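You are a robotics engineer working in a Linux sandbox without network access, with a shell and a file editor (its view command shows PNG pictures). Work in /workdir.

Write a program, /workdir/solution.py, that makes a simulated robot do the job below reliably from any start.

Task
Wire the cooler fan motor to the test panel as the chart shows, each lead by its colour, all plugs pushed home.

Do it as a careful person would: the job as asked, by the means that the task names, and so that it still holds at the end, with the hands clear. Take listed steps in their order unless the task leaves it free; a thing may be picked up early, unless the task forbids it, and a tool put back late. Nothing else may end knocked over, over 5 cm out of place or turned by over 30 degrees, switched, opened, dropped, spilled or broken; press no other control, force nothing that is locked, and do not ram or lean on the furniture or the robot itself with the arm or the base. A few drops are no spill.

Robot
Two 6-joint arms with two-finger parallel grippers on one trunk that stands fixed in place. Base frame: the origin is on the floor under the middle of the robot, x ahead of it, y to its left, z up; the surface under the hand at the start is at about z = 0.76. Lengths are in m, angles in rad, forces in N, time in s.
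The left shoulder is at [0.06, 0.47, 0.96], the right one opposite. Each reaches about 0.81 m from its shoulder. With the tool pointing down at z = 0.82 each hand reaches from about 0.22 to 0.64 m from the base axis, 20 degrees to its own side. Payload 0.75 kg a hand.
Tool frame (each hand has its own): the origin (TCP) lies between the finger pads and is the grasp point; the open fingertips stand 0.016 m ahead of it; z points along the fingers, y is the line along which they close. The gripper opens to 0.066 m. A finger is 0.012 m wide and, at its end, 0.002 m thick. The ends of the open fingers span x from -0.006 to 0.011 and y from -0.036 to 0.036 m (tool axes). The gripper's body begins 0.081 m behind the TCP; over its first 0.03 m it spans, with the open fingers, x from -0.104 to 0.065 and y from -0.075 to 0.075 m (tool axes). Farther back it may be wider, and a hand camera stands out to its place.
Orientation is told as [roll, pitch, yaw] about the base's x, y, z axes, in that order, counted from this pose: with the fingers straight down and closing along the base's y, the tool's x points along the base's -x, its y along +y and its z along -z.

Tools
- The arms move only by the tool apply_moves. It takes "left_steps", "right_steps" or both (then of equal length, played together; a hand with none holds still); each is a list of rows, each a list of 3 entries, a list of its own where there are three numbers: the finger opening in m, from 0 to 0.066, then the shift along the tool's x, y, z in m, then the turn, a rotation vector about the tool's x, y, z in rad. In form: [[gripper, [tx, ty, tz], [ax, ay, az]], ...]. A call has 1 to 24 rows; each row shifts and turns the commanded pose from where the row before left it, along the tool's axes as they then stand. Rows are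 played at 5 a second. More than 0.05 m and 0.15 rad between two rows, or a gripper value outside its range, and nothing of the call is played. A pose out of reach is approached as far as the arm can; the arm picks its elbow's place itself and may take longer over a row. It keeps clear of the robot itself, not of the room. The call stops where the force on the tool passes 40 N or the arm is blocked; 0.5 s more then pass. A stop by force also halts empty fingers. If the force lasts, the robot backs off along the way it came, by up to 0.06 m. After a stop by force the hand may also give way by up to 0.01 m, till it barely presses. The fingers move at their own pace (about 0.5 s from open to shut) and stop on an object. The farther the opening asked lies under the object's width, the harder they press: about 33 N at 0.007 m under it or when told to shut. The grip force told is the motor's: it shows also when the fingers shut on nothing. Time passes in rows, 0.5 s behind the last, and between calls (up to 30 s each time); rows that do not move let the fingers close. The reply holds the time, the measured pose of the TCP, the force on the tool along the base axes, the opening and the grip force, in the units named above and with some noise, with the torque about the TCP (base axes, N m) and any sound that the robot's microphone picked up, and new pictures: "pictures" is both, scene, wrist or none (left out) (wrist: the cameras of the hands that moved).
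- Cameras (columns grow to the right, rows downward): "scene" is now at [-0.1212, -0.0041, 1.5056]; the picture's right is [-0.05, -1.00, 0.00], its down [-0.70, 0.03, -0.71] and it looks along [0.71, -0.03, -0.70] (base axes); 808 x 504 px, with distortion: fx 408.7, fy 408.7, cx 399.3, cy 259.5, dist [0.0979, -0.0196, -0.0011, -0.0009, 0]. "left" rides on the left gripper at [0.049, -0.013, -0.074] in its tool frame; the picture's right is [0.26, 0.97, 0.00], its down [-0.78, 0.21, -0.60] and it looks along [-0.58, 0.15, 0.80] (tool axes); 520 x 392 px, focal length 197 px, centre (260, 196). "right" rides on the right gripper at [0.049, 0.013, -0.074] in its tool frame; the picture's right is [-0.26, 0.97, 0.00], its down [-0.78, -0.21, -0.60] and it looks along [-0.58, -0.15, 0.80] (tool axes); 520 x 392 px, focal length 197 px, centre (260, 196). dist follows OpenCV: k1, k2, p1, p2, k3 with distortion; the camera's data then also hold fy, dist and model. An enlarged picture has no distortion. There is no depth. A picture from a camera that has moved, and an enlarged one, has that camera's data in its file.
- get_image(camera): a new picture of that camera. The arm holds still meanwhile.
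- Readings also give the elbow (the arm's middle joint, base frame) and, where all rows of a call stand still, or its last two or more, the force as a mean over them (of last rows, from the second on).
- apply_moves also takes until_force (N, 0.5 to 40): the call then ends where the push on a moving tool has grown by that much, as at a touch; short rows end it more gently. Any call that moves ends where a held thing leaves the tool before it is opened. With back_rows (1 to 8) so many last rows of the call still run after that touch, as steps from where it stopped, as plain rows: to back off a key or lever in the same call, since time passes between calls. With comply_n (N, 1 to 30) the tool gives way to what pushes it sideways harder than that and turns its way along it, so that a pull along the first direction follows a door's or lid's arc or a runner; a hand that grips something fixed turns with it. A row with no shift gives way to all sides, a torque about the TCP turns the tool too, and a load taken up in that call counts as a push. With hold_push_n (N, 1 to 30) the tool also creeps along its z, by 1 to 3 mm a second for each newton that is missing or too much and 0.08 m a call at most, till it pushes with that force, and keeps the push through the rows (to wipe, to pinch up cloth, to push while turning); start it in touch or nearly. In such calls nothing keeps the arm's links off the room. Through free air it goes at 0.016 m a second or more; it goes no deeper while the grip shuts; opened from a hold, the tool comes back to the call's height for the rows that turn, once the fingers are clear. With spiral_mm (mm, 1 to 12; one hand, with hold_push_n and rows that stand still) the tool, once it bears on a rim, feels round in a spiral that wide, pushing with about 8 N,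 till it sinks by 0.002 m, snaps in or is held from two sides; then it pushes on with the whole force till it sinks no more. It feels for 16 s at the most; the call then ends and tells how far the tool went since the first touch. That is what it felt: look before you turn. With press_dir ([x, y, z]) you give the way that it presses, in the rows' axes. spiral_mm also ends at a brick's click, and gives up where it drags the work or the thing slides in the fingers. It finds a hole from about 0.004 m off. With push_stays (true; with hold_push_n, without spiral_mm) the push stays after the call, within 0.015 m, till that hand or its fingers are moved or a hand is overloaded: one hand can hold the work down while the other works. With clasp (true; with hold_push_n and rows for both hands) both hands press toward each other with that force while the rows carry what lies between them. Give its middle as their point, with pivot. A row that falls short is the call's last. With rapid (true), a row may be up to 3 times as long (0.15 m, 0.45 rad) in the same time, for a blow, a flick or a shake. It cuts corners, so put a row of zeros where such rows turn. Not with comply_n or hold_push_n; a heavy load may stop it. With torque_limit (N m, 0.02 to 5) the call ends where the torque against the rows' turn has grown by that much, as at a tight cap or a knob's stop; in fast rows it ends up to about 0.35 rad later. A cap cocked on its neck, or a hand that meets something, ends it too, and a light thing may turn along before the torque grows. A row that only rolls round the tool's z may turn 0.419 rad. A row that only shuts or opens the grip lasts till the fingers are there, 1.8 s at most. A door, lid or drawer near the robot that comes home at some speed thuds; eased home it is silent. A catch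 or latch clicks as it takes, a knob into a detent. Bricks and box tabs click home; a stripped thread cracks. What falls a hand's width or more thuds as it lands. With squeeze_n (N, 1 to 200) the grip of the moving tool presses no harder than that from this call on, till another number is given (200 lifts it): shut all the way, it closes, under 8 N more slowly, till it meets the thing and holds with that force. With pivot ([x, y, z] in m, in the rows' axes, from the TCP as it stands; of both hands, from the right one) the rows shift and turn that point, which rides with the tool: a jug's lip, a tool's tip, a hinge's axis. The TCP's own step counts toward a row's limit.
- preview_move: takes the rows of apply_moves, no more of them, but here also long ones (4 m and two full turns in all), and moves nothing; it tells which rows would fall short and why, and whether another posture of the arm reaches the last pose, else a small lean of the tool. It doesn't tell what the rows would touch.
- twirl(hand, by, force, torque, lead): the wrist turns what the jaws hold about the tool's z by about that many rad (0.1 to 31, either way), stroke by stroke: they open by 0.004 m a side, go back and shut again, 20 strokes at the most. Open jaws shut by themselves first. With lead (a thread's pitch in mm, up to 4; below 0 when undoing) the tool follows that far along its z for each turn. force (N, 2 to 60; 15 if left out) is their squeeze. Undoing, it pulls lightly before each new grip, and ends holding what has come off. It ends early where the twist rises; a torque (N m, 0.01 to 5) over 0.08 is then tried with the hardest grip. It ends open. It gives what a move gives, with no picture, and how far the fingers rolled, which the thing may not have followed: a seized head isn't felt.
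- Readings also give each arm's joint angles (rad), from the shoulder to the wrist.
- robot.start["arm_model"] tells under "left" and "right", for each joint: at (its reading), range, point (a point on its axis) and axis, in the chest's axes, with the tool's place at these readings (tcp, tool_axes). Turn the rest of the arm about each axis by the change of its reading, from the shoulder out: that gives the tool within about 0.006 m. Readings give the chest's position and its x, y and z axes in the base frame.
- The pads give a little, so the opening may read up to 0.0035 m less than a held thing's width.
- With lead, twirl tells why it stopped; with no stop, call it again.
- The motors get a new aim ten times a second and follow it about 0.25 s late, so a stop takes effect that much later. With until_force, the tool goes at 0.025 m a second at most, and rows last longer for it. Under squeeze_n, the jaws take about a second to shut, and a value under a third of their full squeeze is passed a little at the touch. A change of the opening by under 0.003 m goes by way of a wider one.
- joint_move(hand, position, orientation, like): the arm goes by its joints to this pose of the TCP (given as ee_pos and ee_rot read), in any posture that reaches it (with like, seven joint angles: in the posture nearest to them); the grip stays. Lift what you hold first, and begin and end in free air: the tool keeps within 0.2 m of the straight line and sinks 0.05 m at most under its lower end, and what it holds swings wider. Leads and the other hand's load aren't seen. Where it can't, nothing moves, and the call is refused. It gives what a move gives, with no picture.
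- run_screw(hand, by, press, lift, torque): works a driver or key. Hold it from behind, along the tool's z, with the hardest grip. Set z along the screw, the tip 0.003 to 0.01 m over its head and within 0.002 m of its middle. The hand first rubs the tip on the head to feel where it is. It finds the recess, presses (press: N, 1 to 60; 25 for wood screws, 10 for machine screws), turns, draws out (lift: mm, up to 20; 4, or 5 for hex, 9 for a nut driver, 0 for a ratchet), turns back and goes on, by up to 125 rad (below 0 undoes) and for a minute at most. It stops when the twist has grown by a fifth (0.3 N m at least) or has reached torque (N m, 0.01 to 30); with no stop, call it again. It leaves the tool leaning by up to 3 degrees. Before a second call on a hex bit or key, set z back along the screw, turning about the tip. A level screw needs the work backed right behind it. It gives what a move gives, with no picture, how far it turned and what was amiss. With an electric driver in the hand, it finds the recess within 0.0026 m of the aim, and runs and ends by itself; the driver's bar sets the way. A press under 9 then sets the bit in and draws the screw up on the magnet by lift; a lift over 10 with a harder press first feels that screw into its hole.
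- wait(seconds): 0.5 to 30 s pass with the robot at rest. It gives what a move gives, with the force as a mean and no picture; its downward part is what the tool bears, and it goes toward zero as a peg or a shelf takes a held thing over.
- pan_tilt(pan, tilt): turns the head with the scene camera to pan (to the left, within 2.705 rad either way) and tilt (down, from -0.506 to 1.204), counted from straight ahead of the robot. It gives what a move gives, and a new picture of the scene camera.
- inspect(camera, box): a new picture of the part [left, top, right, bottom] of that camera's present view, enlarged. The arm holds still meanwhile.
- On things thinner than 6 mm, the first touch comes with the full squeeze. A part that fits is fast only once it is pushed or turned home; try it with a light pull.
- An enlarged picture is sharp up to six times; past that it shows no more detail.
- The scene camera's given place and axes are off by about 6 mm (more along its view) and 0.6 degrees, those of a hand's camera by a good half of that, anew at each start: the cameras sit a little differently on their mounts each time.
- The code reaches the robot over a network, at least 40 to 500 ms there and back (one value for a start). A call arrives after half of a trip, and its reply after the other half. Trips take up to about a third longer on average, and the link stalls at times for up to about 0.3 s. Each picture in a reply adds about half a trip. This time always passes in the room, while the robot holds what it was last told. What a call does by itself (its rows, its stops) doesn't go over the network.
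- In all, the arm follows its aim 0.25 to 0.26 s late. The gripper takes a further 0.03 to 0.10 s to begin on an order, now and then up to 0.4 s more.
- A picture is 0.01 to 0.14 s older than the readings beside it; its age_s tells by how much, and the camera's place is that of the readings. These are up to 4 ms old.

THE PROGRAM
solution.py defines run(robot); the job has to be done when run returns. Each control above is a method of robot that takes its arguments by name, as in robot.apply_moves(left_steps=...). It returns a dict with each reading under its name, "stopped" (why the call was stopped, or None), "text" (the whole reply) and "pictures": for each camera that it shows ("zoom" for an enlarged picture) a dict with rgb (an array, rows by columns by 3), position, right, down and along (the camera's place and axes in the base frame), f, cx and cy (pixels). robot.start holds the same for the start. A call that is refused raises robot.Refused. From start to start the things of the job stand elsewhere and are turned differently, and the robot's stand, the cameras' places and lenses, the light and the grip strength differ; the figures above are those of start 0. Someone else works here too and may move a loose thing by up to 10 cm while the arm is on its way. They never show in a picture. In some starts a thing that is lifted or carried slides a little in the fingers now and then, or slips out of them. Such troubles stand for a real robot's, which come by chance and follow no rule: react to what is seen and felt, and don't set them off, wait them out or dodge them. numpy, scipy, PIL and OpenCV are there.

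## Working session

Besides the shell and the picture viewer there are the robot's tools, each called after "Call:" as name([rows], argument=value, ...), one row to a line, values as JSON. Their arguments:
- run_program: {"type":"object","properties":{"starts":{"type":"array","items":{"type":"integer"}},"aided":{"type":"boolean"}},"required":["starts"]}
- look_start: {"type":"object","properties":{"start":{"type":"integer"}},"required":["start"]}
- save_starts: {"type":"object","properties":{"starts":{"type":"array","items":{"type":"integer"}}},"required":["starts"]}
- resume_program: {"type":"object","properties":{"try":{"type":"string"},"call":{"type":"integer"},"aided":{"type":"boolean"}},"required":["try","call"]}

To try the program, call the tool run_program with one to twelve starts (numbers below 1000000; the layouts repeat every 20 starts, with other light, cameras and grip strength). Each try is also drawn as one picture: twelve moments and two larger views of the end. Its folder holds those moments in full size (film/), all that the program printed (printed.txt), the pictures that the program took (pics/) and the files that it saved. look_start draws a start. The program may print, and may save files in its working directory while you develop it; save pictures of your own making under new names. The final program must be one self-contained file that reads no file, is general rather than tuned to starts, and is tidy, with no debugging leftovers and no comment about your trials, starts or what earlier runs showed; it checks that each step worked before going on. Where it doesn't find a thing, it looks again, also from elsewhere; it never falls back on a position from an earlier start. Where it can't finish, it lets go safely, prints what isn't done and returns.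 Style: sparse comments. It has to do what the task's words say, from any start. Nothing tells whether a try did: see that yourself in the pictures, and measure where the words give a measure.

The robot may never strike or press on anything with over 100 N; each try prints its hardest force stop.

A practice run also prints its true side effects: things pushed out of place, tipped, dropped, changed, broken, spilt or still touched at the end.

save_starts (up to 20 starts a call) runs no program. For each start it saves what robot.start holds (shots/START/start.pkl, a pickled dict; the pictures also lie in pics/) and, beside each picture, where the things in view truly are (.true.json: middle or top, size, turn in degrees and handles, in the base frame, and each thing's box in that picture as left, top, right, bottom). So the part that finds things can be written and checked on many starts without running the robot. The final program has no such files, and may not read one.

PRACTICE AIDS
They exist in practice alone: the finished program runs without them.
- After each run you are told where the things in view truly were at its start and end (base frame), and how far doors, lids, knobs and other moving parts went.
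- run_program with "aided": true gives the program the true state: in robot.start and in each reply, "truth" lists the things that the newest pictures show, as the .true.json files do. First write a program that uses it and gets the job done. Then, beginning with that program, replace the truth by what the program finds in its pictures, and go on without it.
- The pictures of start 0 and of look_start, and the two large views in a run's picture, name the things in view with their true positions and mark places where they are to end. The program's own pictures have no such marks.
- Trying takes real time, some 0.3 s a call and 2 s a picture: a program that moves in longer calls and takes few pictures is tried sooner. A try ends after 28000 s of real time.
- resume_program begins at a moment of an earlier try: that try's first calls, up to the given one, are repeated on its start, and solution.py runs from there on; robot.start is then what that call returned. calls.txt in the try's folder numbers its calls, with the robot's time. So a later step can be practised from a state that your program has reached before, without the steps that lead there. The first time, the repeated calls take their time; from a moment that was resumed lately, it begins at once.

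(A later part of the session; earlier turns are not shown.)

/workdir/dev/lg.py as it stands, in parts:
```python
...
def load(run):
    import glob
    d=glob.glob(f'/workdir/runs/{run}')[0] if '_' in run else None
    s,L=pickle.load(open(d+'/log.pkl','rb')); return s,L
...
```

```bash
cd /workdir; cat src/e_job.py; cat dev/tail.py
```

```text
class Job(Planner):
    """Picks the plugs up and pushes them home."""

    def __init__(self, robot):
        super().__init__(robot)
        self.hangs, self.steps, self.misses = (dict.fromkeys(CHART, 0) for _ in range(3))
        self.colour, self.shunned, self.places, self.cramped = None, [], {}, list(ROWS)

    def spot(self, hand, colour, plug, reach):
        """Finds a lying plug again with the hand's camera."""
        view = self.zoom(hand, plug.centre, 1.6)
        found = [other for other in lying_plugs(view, colour, plug.centre - reach, plug.centre + reach)
                 if other.score > 0.55 and other.axis @ unit(flat(plug.axis)) > 0.85]
        if not found:
            raise Setback(f'the {colour} plug is not where it was seen')
        return view, propped(view, colour, min(found, key=lambda other: norm(other.centre - plug.centre) - 0.04 * other.score))

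    def touch_down(self, hand, p, rot):
        """Lowers the tool until it meets the table, which is expected at p."""
        for _ in range(3):
            before = self.tool(hand)[0][2]
            touched = self.line(hand, p - 0.012 * UP, rot, until_force=6)
            height = self.tool(hand)[0][2]
            if touched and (height < p[2] + 0.002 or before - height < 0.002):
                break
        return height - p[2]

    def examine(self, hand, colour):
        """Measures how the plug sits between the fingers."""
        (p, rot), held = self.tool(hand), self.held[hand]
        view = self.zoom(hand, p + rot @ (held.centre + 0.012 * held.axis), 2.4)
        fit = held_plug(view, colour, held)
        if fit.score > max(0.5, min(held.score - 0.15, 0.7)):
            self.held[hand] = held = fit
        proud = HALF + (held.centre - [-0.006, 0, 0.016]) @ held.axis
        if not 0.001 < proud < 0.025 or not 0.05 < held.axis[2] < 0.75:
            raise Setback(f'the {colour} plug sits badly in the fingers')
        return view

    def pick(self, colour, plan):
        hand, plug = plan.hand, plan.plug

        def pose(rise):
            p, rot = grasp_pose(plug.centre, bearing(plug.axis) + plan.skew, plan.tilt)
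            return p + rise * UP, rot

        self.travel(hand, self.solve(hand, *pose(HOVER)), opening=JAW)
        views = list(self.views)
        for reach in (0.025, 0.012, 0.012):
            view, plug = self.spot(hand, colour, plug, reach)
            views.append(view)
            turned = abs(plug.axis[2] - plan.plug.axis[2]) > 0.07
            if turned:
                better = self.plan(plug, plan.socket, [hand])
                plan = better if np.isfinite(better.cost) else plan._replace(plug=plug)
            if reach < 0.02 and not turned:
                break
            self.line(hand, *pose(0.024))
        aside, height = self.strays(colour, plug, views)
        if self.misses[colour] < 4 and np.sum(aside < np.where(height > 0.021, 0.001, 0.007)) > 10:
            self.shunned.append(plug.centre)
            raise Setback(f'another lead lies across the {colour} plug')
        if len(aside) > 12:
            # Shut fingers pass between the wires, and part them as they open.
            self.line(hand, *pose(0.05))
            self.grip(hand, 0.002)
            self.line(hand, *pose(plug.centre[2] - TABLE + RADIUS + 0.005), pace=0.3)
            self.grip(hand, 0.019 + 0.017 * abs(np.tan(plan.skew)))
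        elif norm(self.tool(hand)[0] - pose(0.024)[0]) > 0.003:
            self.line(hand, *pose(0.016))
        if self.touch_down(hand, *pose(0)) > 0.008:
            raise Setback('the fingers came down on something')
        self.take(hand, colour, usual_hold(plan.tilt - np.arcsin(plug.axis[2])))
        self.line(hand, *pose(0.045))
        self.examine(hand, colour)

    def take(self, hand, colour, hold):
        self.grip(hand, 0.0)
        if not 0.0075 < self.width(hand) < 0.0118:
            raise Setback(f'the fingers did not close on the {colour} plug alone')
        self.held[hand] = hold

    def unplug(self, name, latched=True):
        """Draws a plug out of its socket; tells which hand has it."""
        colour, hold = COLOUR[name], usual_hold(0.45)
        ways = {hand: self.insertions(hand, name, hold, ROLLS) for hand in HANDS}
        hand = min(HANDS, key=lambda hand: ways[hand][0].min())
        cost, q = ways[hand]
        if not np.isfinite(cost.min()):
            raise Setback(f'no hand can get at the plug in {name}')
        roll, inward = ROLLS[cost.argmin()], self.world.frame(name)[1]
        self.travel(hand, q[cost.argmin()], opening=RELEASE + 0.004)
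        for rise in (0.03, 0.016):
            self.line(hand, *self.facing(name, hold, roll, -PIN, rise))
            view = self.zoom(hand, self.world.socket(name) - HALF * inward, 1.6)
            plug = self.socketed(view, name)
            if plug.score > 0.5:
                self.world.loosen(OWNER[name], [0.001, 0.001, 0.005])
                self.world.learn(view, {name: view.project(plug.centre + HALF * inward)}, 0.0006)
        self.line(hand, *self.facing(name, hold, roll, -PIN), pace=0.3)
        self.take(hand, colour, hold)
        popped = self.pull(hand, name)
        self.world.loosen(OWNER[name], [0.004, 0.002, 0.03])
        if latched and not popped:
            self.let_go(hand, RELEASE)
            raise Setback(f'the plug did not come out of {name}')
        self.seated.discard(name)
        self.back_off(hand, 0.035)
        self.heard.clear()
        self.examine(hand, colour)
        return hand

    def lay(self, hand, colour):
        """Puts the held plug down where it can be taken to its socket."""
        held, free = self.held[hand], self.ends(colour)
        anchor, here = self.anchor(colour), self.tool(hand)[0]
        centres, cost = self.spots()
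        cost += 5 * norm(centres - here)
        if anchor is not None:
            cost += penalty(LENGTH[colour] - norm(centres - anchor), 0.13, 30)
        index, yaw = mesh(np.argsort(cost)[:120], np.radians(np.arange(-150, 151, 30)))
        tilt = np.clip(np.arcsin(held.axis[2]), 0.1, 0.7)
        own, q = self.grasps(hand, centres[index], yaw, tilt + 0 * yaw)
        cost = cost[index] + own + 0.2 * norm(q - self.joints(hand)) ** 2
        few = np.argsort(cost)[:500]
        i = few[np.argmin(cost[few] + np.minimum(self.onward(centres[index[few]], yaw[few], free[0]), 20))]
        if np.isfinite(cost[i]):
            self.travel(hand, q[i], anchor=anchor)
            self.touch_down(hand, *grasp_pose(centres[index[i]], yaw[i], tilt))
        self.let_go(hand)

    def let_go(self, hand, opening=JAW):
        self.grip(hand, opening)
        p, rot = self.tool(hand)
        self.line(hand, p - 0.03 * rot[:, 2] + 0.025 * UP)

    def anchor(self, colour):
        return next((self.mouth(name) for name in CHART[colour] if name in self.seated), None)

    def hang(self, hand, colour, name, shift):
        """Carries a lead hanging free, and lays it out from near its second socket past its first."""
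        p, rot = self.tool(hand)
        ahead = unit(flat(rot @ self.held[hand].axis))
        self.line(hand, flat(p - 0.04 * ahead, TABLE + 0.15), pace=1.0)
        high, low = self.aloft(hand, colour, self.lift_spots(p, ahead), bearing(ahead))
        self.travel(hand, low)
        self.glide(hand, high, 0.25)
        high, low = self.aloft(hand, colour, self.landings(colour, name, shift), bearing(self.world.frame(name)[1]))
        self.travel(hand, high, pace=0)
        self.glide(hand, low, 0)
        self.glide(hand, self.drawn_out(hand, colour, name, self.tool(hand)[0]), 0.6)

    def approach(self, hand, name):
        """The roll with which to enter a socket, and the readings at which to wait before it."""
        cost, q = self.insertions(hand, name, self.held[hand], ROLLS)
        i = np.argmin(cost + 0.04 * norm(q - self.joints(hand)) ** 2)
        if not np.isfinite(cost[i]):
            raise Setback(f'the plug cannot be brought to {name} as it is held')
        return ROLLS[i], q[i]

    def aim(self, hand, colour, name, roll, gap, reach):
        """Holds the plug just before a socket and measures both; tells whether the socket was seen."""
        # The farther out the camera sits, the more its own finger hides, and the hand steps aside for it.
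        out = abs(EYE[hand][1] + self.world.x[self.world.part[hand, 'mount']][1])
        aside = 2.3 * max(out - 0.012, 0) - 0.11 * (gap + 0.01)
        for more in (0, 0.007):
            p, rot = self.facing(name, self.held[hand], roll, gap)
            self.line(hand, p - SIDE[hand] * (aside + more) * rot[:, 1], rot)
            view = self.examine(hand, colour)
            centre, share = fit_disc(view, self.world.socket(name), self.world.frame(name)[2], reach)
            if share > 0.25:
                self.world.learn(view, {name: view.project(centre)}, 0.0004)
                return True
        return False

    def tip(self, hand, name):
        """Where the held plug's tip stands from a socket: inward, to the left and up."""
        (p, rot), held = self.tool(hand), self.held[hand]
        return level_frame(self.world.frame(name)[1]) @ (p + rot @ (held.centre + TIP * held.axis) - self.world.socket(name))

    def nudge(self, hand, name, ahead, astray, load):
        """Steps along a socket's axis and back toward it, adding load to the push; gives the push then read."""
        frame, jac = level_frame(self.world.frame(name)[1]), self.arms[hand].jacobian(self.joints(hand))
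        step = np.r_[np.r_[ahead, -0.8 * astray] @ frame, 0, 0, 0]
        reply = self.shift_aim(hand, np.linalg.solve(jac, step) + load * frame[0] @ jac[:3] / self.STIFFNESS)
        return np.inf if reply['stopped'] else -frame[0] @ reply[hand + '_force']

    def relax(self, hand, slack):
        self.shift_aim(hand, np.clip(slack, -self.FRICTION, self.FRICTION) - self.lag[hand])

    def regrip(self, hand, name):
        """Lets a half-entered plug line itself up with its socket."""
        held = self.held[hand]
        self.grip(hand, 0.015)
        axis = unit(self.world.frame(name)[1] @ self.tool(hand)[1] * [1, 0, 1])
        self.take(hand, COLOUR[name], held._replace(axis=axis))

    def push(self, hand, name, roll, rise):
        """Feeds the pin in, steering the hand back on the axis at every step; tells whether it snapped home."""
        if abs(self.tip(hand, name)[1]) > 0.005:
            self.line(hand, *self.facing(name, self.held[hand], roll, 0.014, rise), pace=0.3)
        self.line(hand, *self.facing(name, self.held[hand], roll, 0.007, rise), pace=0.3)
        slack, mark = self.lag[hand], len(self.heard)
        idle = -self.world.frame(name)[1] @ self.state[hand + '_force']
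        tip, origin, free, stuck, eased, met = self.tip(hand, name), np.zeros(3), 1.0, 0, False, 0.0
        for _ in range(45):
            inside = tip[0] > 0.003
            astray = tip[1:] - np.clip(tip[1:], -0.0015, 0.0015) if inside else tip[1:] - [0, rise]
            load = (1 - free) * (2.5 if inside else 1.5 if stuck < 3 else 0)
            force = self.nudge(hand, name, 0.0005 + 0.002 * free, astray, load)
            before, tip = tip, self.tip(hand, name) - origin
            if tip[0] < -0.002:
                idle = min(force, 20)
            else:
                free = ramp(tip[0] - before[0], 0.0003, 0.002)
                stuck += free < 0.5
            if 'snap' in self.heard[mark:] or tip[0] < 0.003 and (stuck > 5 or force - idle > 10):
                break
            # A pin that enters goes on under a growing push; one on the rim stops dead.
            met = tip[0] if force - idle < 3.5 else met
            entered = eased or tip[0] > max(0.006, met + 0.0025)
            if entered and not eased and (force - idle > 13.5 or tip[0] > PIN):
                self.relax(hand, slack)
                self.regrip(hand, name)
                tip, eased, free = np.array([min(tip[0], 0.009), 0, 0]), True, 0.0
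                origin = self.tip(hand, name) - tip
            elif force - idle > (24 if entered else 17) or tip[0] > PIN + 0.004 or norm(tip[1:]) > 0.005:
                break
        self.relax(hand, slack)
        return self.heard[mark:][-1:] == ['snap']

    def pull(self, hand, name):
        """Draws the held plug back a little in the same way; tells whether it popped free."""
        self.relax(hand, np.zeros(6))
        origin, mark, tip, free = self.tip(hand, name), len(self.heard), np.zeros(3), 0.0
        for _ in range(16):
            force = self.nudge(hand, name, -0.0005 - 0.001 * free, tip[1:] - np.clip(tip[1:], -0.001, 0.001), 2.5 * (free - 1))
            before, tip = tip, self.tip(hand, name) - origin
            free = ramp(before[0] - tip[0], 0.0003, 0.002)
            if 'pop' in self.heard[mark:] or abs(force) > 28 or tip[0] < -0.011:
                break
        self.relax(hand, self.lag[hand])
        return 'pop' in self.heard[mark:]

    def back_off(self, hand, distance):
        p, rot = self.tool(hand)
        self.line(hand, p - distance * rot @ self.held[hand].axis, pace=0.3)

    def insert(self, hand, colour, name):
        roll, q = self.approach(hand, name)
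        self.travel(hand, q, pace=0.7, anchor=self.anchor(colour), berth=0.02)
        self.world.loosen(OWNER[name], [0.001, 0.001, 0.005])
        self.sight(self.glance(hand), 1)
        for rise in (0.0003, 0.0008, -0.001, 0.002, -0.002, 0.0003):
            seen = [self.aim(hand, colour, name, roll, gap, reach) for gap, reach in ((0.024, 0.008), (0.014, 0.004))]
            if not any(seen):
                self.world.loosen(OWNER[name], [0.02, 0.02, 0.05])
                raise Setback(f'{name} is not where it was seen')
            home = self.push(hand, name, roll, rise)
            self.world.loosen(OWNER[name], [0.001, 0.001, 0.01])
            if home:
                self.seated.add(name)
                self.let_go(hand, RELEASE)
                return
            self.back_off(hand, 0.03)
            self.world.loosen(OWNER[name], [0.002, 0.002, 0.02])
        raise Setback(f'the {colour} plug did not go into {name}')

    def make_room(self, name):
        """Eases a unit back a little if its leads' loops reach the robot's platform."""
        names, pitch = ROWS[name]
        origin, inward, left = self.world.frame(name)
        frame = level_frame(inward)
        along, aside, _ = frame @ (origin - self.places[name])
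        wanted = min(ROOMY - min(self.world.socket(socket)[0] for socket in names), LEEWAY,
                     np.sqrt(max(LEEWAY ** 2 - aside ** 2, 0)) - along)
        if wanted < 0.008:
            return
        opening = (pitch - 0.002) * (len(names) % 2)
        tilt, roll = mesh(np.radians([25, 32, 39, 46]), np.radians([-20, -10, 0, 10, 20]))
        rot = stance(bearing(inward) + 0 * tilt, tilt, roll)
        p = origin + 0.013 * UP - rot @ [-0.006, 0, 0.016]
        ways = []
        for hand in HANDS:
            low, high = self.solve(hand, p, rot), self.solve(hand, p - 0.025 * inward + 0.05 * UP, rot)
            cost = (self.strain(hand, low, opening, close=True) + self.strain(hand, high, opening) + 12 * roll ** 2
                    + 1000 * self.softness(hand, low, inward))
            ways.append((cost.min(), hand, cost.argmin(), high))
        cost, hand, i, high = min(ways)
        if not np.isfinite(cost):
            return
        self.travel(hand, high[i], opening=opening, berth=0.02)
        self.line(hand, p[i] - 0.012 * inward, rot[i], pace=0.4)
        slack, tip, free = self.lag[hand], frame @ (self.tool(hand)[0] - p[i]), 1.0
        for _ in range(50):
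            force = self.nudge(hand, name, 0.0005 + 0.0025 * free, tip[1:], 2 * (1 - free))
            before, tip = tip, frame @ (self.tool(hand)[0] - p[i])
            free = ramp(tip[0] - before[0], 0.0003, 0.002)
            if tip[0] > wanted - 0.003 or force > 32 or norm(tip[1:]) > 0.008:
                break
        self.relax(hand, slack)
        self.world.x[self.world.part[name]][:2] += max(tip[0], 0) * inward[:2]
        self.world.loosen(name, [0.003, 0.003, 0.04])
        self.line(hand, self.tool(hand)[0] - 0.02 * inward + 0.05 * UP)

    def audit(self):
        """Strikes off plugs that have left their sockets; after a stray pop, gives the one that stands out most."""
        gone = {name for view in self.views for name in self.world.match(view, dark_discs(view), sorted(self.seated))
                if self.socketed(view, name).score < 0.5}
        self.seated -= gone
        popped, self.heard = 'pop' in self.heard, []
        if gone or not popped or not self.seated:
            return None

        def depth(name):
            plug = max((self.socketed(view, name) for view in self.views), key=lambda plug: plug.score)
            return (plug.centre - self.world.socket(name)) @ plug.axis if plug.score > 0.4 else 0
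        return min(self.seated, key=depth)

    def advance(self, colour):
        """Does the next thing that this lead needs."""
        plugs = self.loose_plugs(colour, self.views) or self.search(colour)
        open_plugs = [plug for plug in plugs
                      if self.misses[colour] > 3 or all(norm(plug.centre - point) > 0.012 for point in self.shunned)]
        plan = self.choose(colour, plugs, open_plugs)
        taken = [name for name in CHART[colour] if name in self.seated]
        if taken and (plan is None or self.misses[colour] % 4 == 3):
            hand, stays = self.unplug(taken[0]), False
            self.undone[colour] += 1
            name = self.ends(colour)[0]
        elif plan is None:
            raise Setback(f'no hand can get at a loose {colour} plug')
        else:
            self.failed.append(plan)
            self.pick(colour, plan)
            hand, name = self.failed.pop().hand, plan.socket
            if name is None:
                return self.lay(hand, colour)
            offsets = [plug.centre - self.mouth(name) for plug in plugs if plug is not plan.plug]
            stays = taken or any(offset @ self.sideways(name) > 0.06 and norm(offset) < 0.9 * LENGTH[colour]
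                                 for offset in offsets)
        if not stays:
            self.approach(hand, name)
            self.hang(hand, colour, name, (0, 0.03, -0.02)[self.hangs[colour] % 3])
            self.hangs[colour] += 1
        self.insert(hand, colour, name)

    def recover(self):
        """Puts down what a hand still holds, and lifts the hands off the table."""
        for hand in HANDS:
            try:
                if self.held[hand]:
                    self.lay(hand, self.colour)
                elif self.tool(hand)[0][2] < 0.83:
                    self.let_go(hand)
            except Setback as trouble:
                print(trouble)
                self.grip(hand, JAW)

    def next_lead(self):
        """A lead that is begun comes first, then one that lies where the next loop will go."""
        todo = [colour for colour in CHART if self.ends(colour) and self.steps[colour] < 12]
        todo.sort(key=lambda colour: (len(self.ends(colour)), self.misses[colour] // 3))
        if todo and len(self.ends(todo[0])) == 2 and todo[0] != self.colour:
            todo.sort(key=lambda other, first=todo[0]: other == first or not self.buries(first, other))
        return todo[0] if todo else None

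    def step(self):
        """Does the next part of the job that the last look calls for; tells whether there was one."""
        shaky = self.audit()
        self.colour = colour = COLOUR[shaky] if shaky else self.next_lead()
        if shaky:
            self.insert(self.unplug(shaky, latched=False), colour, shaky)
        elif colour:
            self.steps[colour] += 1
            self.misses[colour] += 1
            self.advance(colour)
            self.misses[colour], self.shunned, self.failed = 0, [], []
        elif self.cramped:
            self.make_room(self.cramped.pop())
        else:
            return False
        return True

    def work(self):
        untried = list(HANDS)
        for _ in range(50):
            try:
                self.look()
                if untried:
                    while untried:
                        self.calibrate(untried.pop(0))
                    continue
                self.places = self.places or {name: self.world.frame(name)[0] for name in ROWS}
                if not self.step():
                    return
            except Setback as trouble:
                print(trouble)
                self.recover()


def run(robot):
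    job = Job(robot)
    job.work()
    for colour, names in CHART.items():
        for name in names:
            if name not in job.seated:
                print(f'Not done: the {colour} lead is not plugged into {name}.')


import pickle, traceback, time as _time
np.set_printoptions(precision=4, suppress=True, linewidth=200)
TRACE = []
def _short(v):
    if isinstance(v, Plug): return 'Plug(%s,%s,%.2f)' % (np.round(np.asarray(v.centre) * 1e3, 1), np.round(v.axis, 2), v.score)
    if isinstance(v, Plan): return 'Plan(%.1f %s t%.0f s%.0f %s %s)' % (v.cost, v.hand, np.degrees(v.tilt), np.degrees(v.skew), _short(v.plug), v.socket)
    if isinstance(v, View): return 'view'
    if isinstance(v, dict): return '{%s}' % ','.join(map(str, v))
    if isinstance(v, (list, tuple)): return '(%s)' % ', '.join(map(_short, v))
    if isinstance(v, np.ndarray): return 'R' if v.shape == (3, 3) else str(v) if v.size < 7 else 'arr'
    if isinstance(v, float): return '%.4f' % v
    return str(v)
class Recorder:
    def __init__(s, robot):
        s.robot, s.log, s.start, s.Refused = robot, [], robot.start, robot.Refused
    def __getattr__(s, name):
        def call(**k):
            try: r = getattr(s.robot, name)(**k)
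            except s.Refused as e:
                s.log.append((name, k, str(e))); raise
            s.log.append((name, k, dict(r, pictures={c: dict(p, rgb=cv2.imencode('.png', p['rgb'])[1]) for c, p in r.get('pictures', {}).items()})))
            if r.get('stopped') or r.get('heard') or 'as far as the arm' in r['text']:
                TRACE.append('%4d   ! %s %s %s' % (len(s.log), str(r.get('stopped'))[:110], r.get('heard'), 'SHORT' if 'as far as the arm' in r['text'] else ''))
            return r
        return call
REC = [None]
def _traced(owner, name, enter=False):
    f = owner[name] if isinstance(owner, dict) else getattr(owner, name)
    def g(*a, **k):
        args = a if isinstance(owner, dict) else a[1:]
        if enter: TRACE.append('%4d > %s %s' % (len(REC[0].log), name, _short(args)))
        try: r = f(*a, **k)
        except Setback as e:
            TRACE.append('%4d   %s SETBACK %s' % (len(REC[0].log), name, e)); raise
        if not enter: TRACE.append('%4d   %s %s -> %s' % (len(REC[0].log), name, _short(args), _short(r)))
        return r
    if isinstance(owner, dict): owner[name] = g
    else: setattr(owner, name, g)
for _n in ('look', 'calibrate', 'pick', 'hang', 'lay', 'insert', 'recover', 'dangle', 'reseat', 'unplug', 'search', 'regrip', 'make_room'):
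    if hasattr(Job, _n): _traced(Job, _n, True)
for _n in ('locate', 'loose_plugs', 'choose', 'socketed', 'spot', 'touch_down', 'sight', 'approach', 'push', 'depth', 'pull', 'audit', 'next_lead'):
    if hasattr(Job, _n): _traced(Job, _n)
for _n in ('held_plug', 'fit_disc', 'fingertip'): _traced(globals(), _n)
_run = run
def run(robot):
    REC[0] = rec = Recorder(robot)
    try: _run(rec)
    except Exception as e: TRACE.append(traceback.format_exc()); print("CRASH", repr(e))
    finally:
        if type(robot).__name__ not in ('Fake', 'Replay'):
            pickle.dump((rec.start, rec.log), open('log.pkl', 'wb')); open('trace.txt', 'w').write('\n'.join(TRACE) + '\n')
_shift = Job.shift_aim
NOW = {}
def shift_aim(self, hand, change):
    r = _shift(self, hand, change)
    if not self.held[hand]:
        TRACE.append('%4d      tip [tcp %s F %s' % (len(REC[0].log), (self.tool(hand)[0] * 1e3).round(1), np.round(r[hand + '_force'], 1)))
        return r
    name = NOW['name']; B = level_frame(self.world.frame(name)[1])
    T = [t for t in r.get('truth', []) if t['name'] == NOW['colour'] + ' banana plug' and norm(np.array(t['centre']) - self.tool(hand)[0]) < 0.025]
    TRACE.append('%4d      tip %s F %s %s' % (len(REC[0].log), (self.tip(hand, name) * 1e3).round(1), (B @ r[hand + '_force']).round(1), [t['tilt'] for t in T]))
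    return r
Job.shift_aim = shift_aim
_unplug = Job.unplug
def unplug(self, name, **k):
    NOW.update(name=name, colour=COLOUR[name]); return _unplug(self, name, **k)
Job.unplug = unplug
_strays = Job.strays
def strays(self, *a):
    t, h = _strays(self, *a)
    if len(t): TRACE.append('%4d   STRAYS %d blocking %d t>=%.0f h %.0f-%.0f' % (len(REC[0].log), len(t), np.sum(t < np.where(h > 0.021, 0.001, 0.007)), t.min() * 1e3, h.min() * 1e3, h.max() * 1e3))
    return t, h
Job.strays = strays
_insert = Job.insert
def insert(self, hand, colour, name):
    NOW.update(name=name, colour=colour); return _insert(self, hand, colour, name)
Job.insert = insert
_look = Job.look
def look(self):
    _look(self); T = {}
    for n, k, r in REC[0].log[-3:]:
        for t in r.get('truth', []):
            if 'plug' in t['name']: T[t['name'][:3], tuple(t['centre'])] = t
    o, n, l = self.world.frame('panel')
    TRACE.append('%4d   TRUTH ' % len(REC[0].log) + ' '.join('%s(%d,%d,%d|%d)' % (k[0], *(1e3 * (np.array(k[1]) - [0, 0, .76])), t['tilt']) for k, t in sorted(T.items())))
    T = {t['name']: t for n, k, r in REC[0].log[-3:] for t in r.get('truth', []) if 'test lead' in t['name']}
    if len(self.seated) == 8:
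        U = {t['name']: t for n, k, r in REC[0].log[-3:] for t in r.get('truth', []) if t['name'] in ('fan test panel', 'cooler fan motor')}
        TRACE.append('%4d   UNITS %s' % (len(REC[0].log), ' '.join('%s(%d,%d|%.0f)' % (k[:3], *(1e3 * np.array(t['centre'][:2])), t['yaw']) for k, t in U.items())))
        for t in T.values(): TRACE.append('%4d   LEAD %s %s' % (len(REC[0].log), t['name'][:3], ' '.join('(%d,%d,%d)' % tuple(1e3 * (np.array(c) - [0, 0, .76])) for c in sorted(t['corners']))))
Job.look = look
```

```bash
cd /workdir; ls runs | tail -12; for d in runs/018_*; do echo == $d; grep -n "make_room\|UNITS" $d/trace.txt | cut -c1-150; done; cat dev/fk.py | head -60
```

```text
016_start54
016_start55
016_start56
017_start50
018_start61
018_start62
018_start63
018_start64
018_start65
018_start69
018_start70
018_start76
== runs/018_start61
588: 624 > make_room (motor)
617: 653 > make_room (panel)
== runs/018_start62
408: 423   UNITS coo(376,146|-88)
415: 423 > make_room (motor)
444: 455   UNITS coo(409,147|-88)
453: 455 > make_room (panel)
475: 479   UNITS coo(409,147|-88)
== runs/018_start63
370: 387   UNITS coo(428,194|-87)
377: 387 > make_room (motor)
399: 412   UNITS coo(443,195|-87)
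408: 412 > make_room (panel)
429: 435   UNITS coo(443,195|-87)
== runs/018_start64
441: 442   UNITS 
448: 442 > make_room (motor)
452: 445   UNITS 
459: 445 > make_room (panel)
463: 448   UNITS 
== runs/018_start65
342: 347   UNITS coo(513,187|-83)
349: 347 > make_room (motor)
353: 350   UNITS coo(513,187|-83)
360: 350 > make_room (panel)
364: 353   UNITS coo(513,187|-83)
== runs/018_start69
322: 329   UNITS fan(390,-148|-85)
329: 329 > make_room (motor)
359: 362   UNITS fan(390,-148|-85)
368: 362 > make_room (panel)
399: 396   UNITS fan(424,-145|-86)
== runs/018_start70
323: 341   UNITS 
330: 341 > make_room (motor)
360: 374   UNITS 
369: 374 > make_room (panel)
392: 399   UNITS 
== runs/018_start76
763: 789   UNITS fan(407,-160|-86)
770: 789 > make_room (motor)
799: 820   UNITS fan(407,-160|-86)
808: 820 > make_room (panel)
835: 849   UNITS fan(428,-159|-86)
import sys,pickle,time,json,glob; import numpy as np
src=open('dev/fake.py').read(); exec(src[:src.index("n=int(sys.argv[1])")])
Rig.FRICTION=Rig.FRICTION*0.01
class T:
    def may_be_filled(s,p): return np.zeros(p.shape[:-1],bool)
    leads={}
_reply=Fake.reply
def reply(s,stopped=None,**k):
    r=_reply(s,stopped,**k)
    for h in HANDS: r[h+'_force']=np.zeros(3)
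    return r
Fake.reply=reply
def stats(J,F):
    C=np.array([(J.clearance(h,q,w,close=True),J.leeway(h,q,w),J.arms[h].slack(q),-abs(J.arms[h].forward(q)[2][2,1])) for h,q,w in F.path]); F.path=[]
    return 'clr %.3f lee %.3f slk %.2f elb %.2f'%tuple(C.min(0))
for n in map(int,sys.argv[1:]):
    F=Fake(n); REC[0]=rec=Recorder(F); J=Job(rec); J.table=T(); J.located=True; TT={}; PL={c:[] for c in CHART}
    for f in glob.glob(f'shots/{n}/pics/*true.json'):
        for t in json.load(open(f))['things']: TT[(t['name'],tuple(t['centre']))]=t
    for (nm,c),t in TT.items():
        for u,nn,dep in(('panel','fan test panel',0.0625),('motor','cooler fan motor',0.065)):
            if nm==nn: yaw=np.radians(t['yaw']+90); J.world.reset(u,[*(np.array(c)-dep*heading(yaw))[:2],yaw])
        if 'banana' in nm:
            col=nm.split()[0]; ax=heading(np.radians(t['yaw']+(-90 if col in('yellow','blue') else 90))); PL[col].append(Plug(np.array(c)-0.002*ax,ax,1))
    for h in HANDS: J.park(h)
    V=[]
    J.glance=lambda h:V.append(h[0]); J.sight=lambda v,l:{}; fingertip=lambda v,s:(0,0,0); J.world.settle=lambda v:v
    for h in HANDS: J.calibrate(h)
    print(n,'cal',''.join(V),stats(J,F))
    for c in CHART:
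        O=[]; plan=J.choose(c,PL[c],PL[c])
        if plan is None: print(n,c,'NO PLAN'); continue
        h=plan.hand; p,rot=grasp_pose(plan.plug.centre,bearing(plan.plug.axis)+plan.skew,plan.tilt)
        J.travel(h,J.solve(h,p+HOVER*UP,rot),opening=JAW)
        F.q[h]=J.solve(h,p+0.045*UP,rot); J.state=F.reply(); J.held[h]=usual_hold(plan.tilt); J.opening[h]=0; F.w[h]=0.0101; J.state=F.reply()
        try:
            if plan.socket: J.hang(h,c,plan.socket,0); roll,q=J.approach(h,plan.socket); J.travel(h,q,pace=0.7,berth=0.02)
        except Setback as e: O.append(str(e))
        J.held[h]=None; J.park(h)
        print(n,c[:3],h[0],'%.1f'%plan.cost,plan.socket,' '.join(O),stats(J,F),flush=True)
        J.seated|=set(CHART[c])
    J.places={u:J.world.frame(u)[0] for u in ROWS}
    for u in ('motor','panel'):
        x0=J.world.frame(u)[0].copy(); m=min(J.world.socket(s)[0] for s in ROWS[u][0])
        try: J.make_room(u)
        except Setback as e: print(e)
        if F.path: print(n,u,'%.3f'%m,F.path[-1][0],'moved %.3f'%norm(J.world.frame(u)[0]-x0),'tilt %d'%np.degrees(np.arccos(-J.tool(F.path[-1][0])[1][2,2])),stats(J,F))
        elif m<ROOMY-0.008: print(n,u,'%.3f'%m,'NOT MOVED')
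        for h in HANDS: J.park(h)
        F.path=[]
```

```bash
cd /workdir; for s in 62 76; do echo == $s; awk '/make_room \(panel/{f=1} f{print}' runs/018_start$s/trace.txt | cut -c1-170 | head -60; done
```

```text
== 62
 455 > make_room (panel)
 458      tip [tcp [305.6 -82.  822.1] F [-1.8 -4.1  3.3]
 459      tip [tcp [309.  -82.6 821.7] F [-0.8 -1.1  4. ]
 460      tip [tcp [312.6 -83.8 821.5] F [-2.  -0.7  3.2]
 461      tip [tcp [314.6 -84.3 821.4] F [-1.3 -3.3  2.7]
 462      tip [tcp [317.4 -84.9 821.2] F [-2.  -2.4  1.9]
 463      tip [tcp [317.4 -83.8 821.1] F [-3.9 -6.6  1.9]
 464      tip [tcp [317.4 -83.  820.8] F [-6.  -6.5  1.9]
 465      tip [tcp [317.5 -82.8 820.7] F [-7.   1.3  1.7]
 466      tip [tcp [317.5 -82.9 820.6] F [-9.8  1.4  0.1]
 467      tip [tcp [317.6 -82.8 820.6] F [-10.    6.5  -0.1]
 468      tip [tcp [317.6 -82.8 820.5] F [-12.5   8.1  -0.9]
 469      tip [tcp [317.5 -82.9 820.4] F [-13.7   5.7  -3.6]
 470      tip [tcp [317.6 -82.8 820.5] F [-14.6  10.5  -5.2]
 471      tip [tcp [317.6 -83.1 820.6] F [-14.6  13.9  -6.3]
 472      tip [tcp [317.6 -83.2 820.6] F [-16.3  12.5  -8.8]
 473   ! stopped in row 2 (right hand): the arm was blocked (hand on something outside); the commanded pose is now the  None 
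 473      tip [tcp [317.1 -83.3 820.8] F [-1.  -1.7  0.7]
 474      tip [tcp [317.4 -83.4 819.7] F [-0.9 -2.6  3.7]
 475 > look ()
 479   locate ((view, view, view)) -> True
 479   TRUTH bla(317,22,42|90) bla(333,103,42|91) blu(315,-62,42|90) blu(332,143,42|90) red(316,-188,42|90) red(316,-146,42|90) yel(316,-104,42|91) yel(330,183,42|90)
 479   UNITS coo(409,147|-88)
 479   LEAD red (180,-189,45) (185,-219,32) (292,-188,42) (292,-146,42)
 479   LEAD yel (223,142,53) (279,-101,46) (292,-104,41) (306,182,42)
 479   LEAD blu (204,111,53) (261,-51,41) (291,-62,42) (308,142,42)
 479   LEAD bla (214,96,14) (237,9,24) (293,22,42) (309,102,42)
 479   socketed (view, COM) -> Plug([335.4 101.9 802. ],[1.   0.05 0.  ],0.85)
 479   socketed (view, COM) -> Plug([335.4 101.9 802. ],[1.   0.05 0.  ],0.84)
 479   audit () -> None
 479   next_lead () -> None
== 76
 820 > make_room (panel)
 823      tip [tcp [ 317.3 -168.1  821.8] F [-3.6 -3.   2. ]
 824      tip [tcp [ 320.7 -169.3  821.2] F [-1.8 -1.1  3.1]
 825      tip [tcp [ 323.5 -171.2  820.8] F [-2.3 -2.8  0.5]
 826      tip [tcp [ 326.5 -168.3  822.9] F [-2.4 -4.3  3.1]
 827      tip [tcp [ 329.6 -169.3  822.1] F [-3.1 -3.   4. ]
 828      tip [tcp [ 329.7 -168.1  820.3] F [-5.4 -6.   4.5]
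 829      tip [tcp [ 329.9 -167.5  819.7] F [-6.9 -2.1  2.5]
 830      tip [tcp [ 329.9 -167.7  819.6] F [-6.4  1.1 -1.1]
 831      tip [tcp [ 329.9 -167.7  819.6] F [-7.3  2.1 -3.6]
 832      tip [tcp [ 330.1 -167.8  819.6] F [-9.5  6.5 -4.7]
 833      tip [tcp [ 330.  -168.3  819.6] F [-9.8  6.3 -8.8]
 834      tip [tcp [ 330.  -168.5  819.8] F [ -9.2   8.2 -11.1]
 835      tip [tcp [ 330.4 -169.6  820.9] F [-12.    7.8 -12.3]
 836      tip [tcp [ 330.5 -169.7  821. ] F [-15.8   7.8 -12.8]
 837      tip [tcp [ 330.6 -169.9  821.3] F [-16.6   6.4 -13. ]
 838      tip [tcp [ 330.8 -170.4  821.4] F [-19.5   3.2 -10.1]
 839      tip [tcp [ 334.  -172.1  822.5] F [-21.4   1.6  -9.3]
 840      tip [tcp [ 339.9 -172.7  825. ] F [-27.2  -4.6   1.5]
 841      tip [tcp [ 346.1 -172.2  827.7] F [-21.9  -7.9  -2.8]
 842      tip [tcp [ 350. -170.  827.] F [-27.3 -14.4  10.4]
 843   ! stopped in row 2 (right hand): the force on the tool passed its limit at 40 N (the readings are from after the None 
 843      tip [tcp [ 350.8 -167.6  825.4] F [-0.7 -0.9 -0.3]
 844      tip [tcp [ 351.  -167.1  825.1] F [-1.2 -1.   2.1]
 845 > look ()
 849   locate ((view, view, view)) -> True
 849   TRUTH bla(345,-60,42|90) bla(354,28,42|89) blu(352,-144,42|90) blu(356,68,42|91) red(358,-227,42|91) red(362,-269,42|91) yel(355,-185,42|90) yel(358,108,42|90)
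 849   UNITS fan(428,-159|-86)
 849   LEAD red (212,-246,9) (216,-279,12) (334,-229,41) (338,-271,41)
 849   LEAD yel (188,-5,12) (260,-153,35) (331,-187,42) (334,109,42)
 849   LEAD blu (211,-1,26) (284,-131,43) (328,-145,42) (332,69,42)
 849   LEAD bla (206,4,61) (207,3,52) (321,-61,42) (330,30,43)
 849   socketed (view, COM) -> Plug([351.8  25.3 802. ],[ 1.   -0.07  0.  ],0.87)
 849   socketed (view, COM) -> Plug([351.9  25.3 802. ],[ 1.   -0.07  0.  ],0.87)
 849   audit () -> None
 849   next_lead () -> None
```

```bash
cd /workdir; cat > dev/lay3.py <<'EOF'
import json,glob,numpy as np
for n in range(20):
    TT={}
    for f in glob.glob(f'shots/{n}/pics/*true.json'):
        for t in json.load(open(f))['things']: TT[t['name']]=t
    o=[]
    for nn,dep,al in(('fan test panel',0.0625,(0.105,-0.021,-0.063,-0.105)),('cooler fan motor',0.065,(0.04,-0.04))):
        t=TT.get(nn)
        if not t: o.append('?'); continue
        yaw=np.radians(t['yaw']+90); h=np.array([np.cos(yaw),np.sin(yaw)]); l=np.array([-h[1],h[0]]); c=np.array(t['centre'][:2])-dep*h
        o.append('%s yaw %3d '%(nn[:3],np.degrees(yaw))+' '.join('(%d,%d)'%tuple(1e3*(c+a*l)) for a in al))
    print(n,' | '.join(o))
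EOF
python3 dev/lay3.py; grep -h "LEAD red" runs/01[568]_*/trace.txt | awk '{print}' | sort -u | cut -c1-100 | head -40
```

```text
0 fan yaw   1 (450,-14) (452,-140) (453,-182) (454,-224) | coo yaw   4 (427,176) (432,96)
1 fan yaw  -6 (394,-62) (381,-187) (377,-229) (372,-270) | coo yaw   2 (318,90) (321,10)
2 fan yaw   0 (328,20) (328,-105) (328,-147) (328,-189) | coo yaw   2 (309,183) (312,103)
3 fan yaw -10 (346,76) (324,-47) (317,-89) (310,-130) | coo yaw   3 (360,230) (365,150)
4 fan yaw  -6 (502,-27) (489,-152) (485,-194) (480,-235) | coo yaw  -4 (506,144) (501,64)
5 fan yaw  10 (425,44) (447,-79) (454,-120) (461,-162) | coo yaw   7 (442,218) (452,139)
6 fan yaw   4 (393,64) (402,-61) (405,-103) (407,-145) | coo yaw   0 (400,225) (400,145)
7 fan yaw  12 (401,46) (427,-76) (435,-117) (444,-158) | coo yaw  -8 (443,246) (432,167)
8 fan yaw   1 (469,7) (471,-118) (472,-160) (473,-202) | coo yaw  -5 (463,193) (456,113)
9 fan yaw   5 (318,-48) (329,-174) (333,-216) (336,-258) | coo yaw -12 (350,140) (334,62)
10 fan yaw   4 (337,-11) (346,-137) (349,-179) (351,-221) | coo yaw  -5 (339,162) (332,82)
11 fan yaw   1 (413,-26) (415,-152) (416,-194) (417,-236) | coo yaw   4 (374,144) (379,64)
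12 fan yaw  -5 (459,55) (448,-70) (445,-112) (441,-154) | coo yaw   1 (442,236) (443,156)
13 fan yaw   4 (336,62) (345,-63) (348,-105) (350,-147) | coo yaw   6 (331,236) (339,157)
14 fan yaw   0 (344,3) (344,-122) (344,-164) (344,-206) | coo yaw   3 (321,171) (326,91)
15 fan yaw  -6 (385,69) (372,-55) (368,-97) (363,-138) | coo yaw  -5 (396,249) (389,169)
16 fan yaw   4 (337,-60) (346,-186) (349,-228) (351,-270) | coo yaw  -4 (337,113) (332,33)
17 fan yaw   1 (418,55) (420,-70) (421,-112) (422,-154) | coo yaw  -5 (405,246) (398,166)
18 fan yaw  -8 (406,21) (389,-103) (383,-144) (377,-186) | coo yaw   1 (392,191) (393,111)
19 fan yaw  -3 (381,23) (374,-102) (372,-144) (370,-186) | coo yaw   4 (391,183) (396,103)
 329   LEAD red (180,-259,71) (180,-223,71) (297,-219,42) (300,-261,41)
 341   LEAD red (191,-197,9) (195,-229,9) (313,-181,42) (316,-223,41)
 345   LEAD red (184,-176,20) (186,-205,21) (307,-205,41) (308,-163,42)
 347   LEAD red (300,-157,8) (305,-189,12) (419,-128,41) (426,-169,42)
 350   LEAD red (300,-157,8) (305,-189,12) (419,-128,41) (426,-169,42)
 353   LEAD red (300,-157,8) (305,-189,12) (419,-128,41) (426,-169,42)
 355   LEAD red (207,-119,9) (209,-86,10) (328,-135,41) (333,-93,41)
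 358   LEAD red (247,-122,9) (250,-154,9) (369,-106,42) (372,-148,41)
 362   LEAD red (180,-259,71) (180,-223,71) (297,-219,42) (300,-261,42)
 374   LEAD red (191,-197,9) (195,-229,9) (313,-181,42) (316,-223,41)
 376   LEAD red (191,-198,9) (194,-230,11) (313,-181,42) (316,-223,41)
 376   LEAD red (192,-125,7) (195,-158,8) (313,-108,42) (315,-151,42)
 377   LEAD red (177,-224,73) (180,-257,71) (297,-219,42) (300,-261,42)
 387   LEAD red (176,-165,19) (176,-165,19) (263,-81,39) (282,-83,42)
 396   LEAD red (208,-232,11) (211,-264,12) (330,-215,42) (333,-257,42)
 399   LEAD red (191,-198,10) (195,-230,10) (314,-182,42) (317,-224,41)
 402   LEAD red (185,-179,26) (192,-211,26) (307,-206,41) (308,-163,41)
 412   LEAD red (176,-165,19) (176,-165,19) (263,-81,39) (282,-83,42)
 423   LEAD red (180,-189,46) (185,-219,33) (292,-188,41) (292,-146,42)
 429   LEAD red (191,-124,10) (194,-157,10) (313,-108,41) (315,-150,41)
 430   LEAD red (177,-163,21) (178,-163,27) (263,-80,39) (282,-83,42)
 433   LEAD red (187,-201,15) (193,-229,17) (313,-181,41) (316,-223,41)
 434   LEAD red (185,-262,15) (185,-220,9) (297,-219,41) (300,-261,41)
 435   LEAD red (176,-165,19) (176,-165,19) (263,-81,39) (282,-83,42)
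 442   LEAD red (168,-169,6) (177,-202,7) (292,-188,42) (292,-146,42)
 442   LEAD red (323,-216,10) (326,-183,8) (444,-231,41) (449,-190,42)
 445   LEAD red (323,-216,10) (326,-183,8) (444,-231,41) (449,-190,42)
 448   LEAD red (323,-216,10) (326,-183,8) (444,-231,41) (449,-190,42)
 455   LEAD red (180,-189,45) (185,-219,32) (291,-188,42) (292,-146,42)
 479   LEAD red (180,-189,45) (185,-219,32) (292,-188,42) (292,-146,42)
 484   LEAD red (177,-163,22) (178,-164,27) (263,-80,39) (282,-83,42)
 497   LEAD red (167,-170,7) (176,-202,8) (291,-188,41) (292,-146,41)
 789   LEAD red (191,-247,8) (194,-279,11) (313,-230,41) (316,-272,41)
 820   LEAD red (191,-247,8) (194,-279,11) (313,-230,41) (316,-272,41)
 849   LEAD red (212,-246,9) (216,-279,12) (334,-229,41) (338,-271,41)
```

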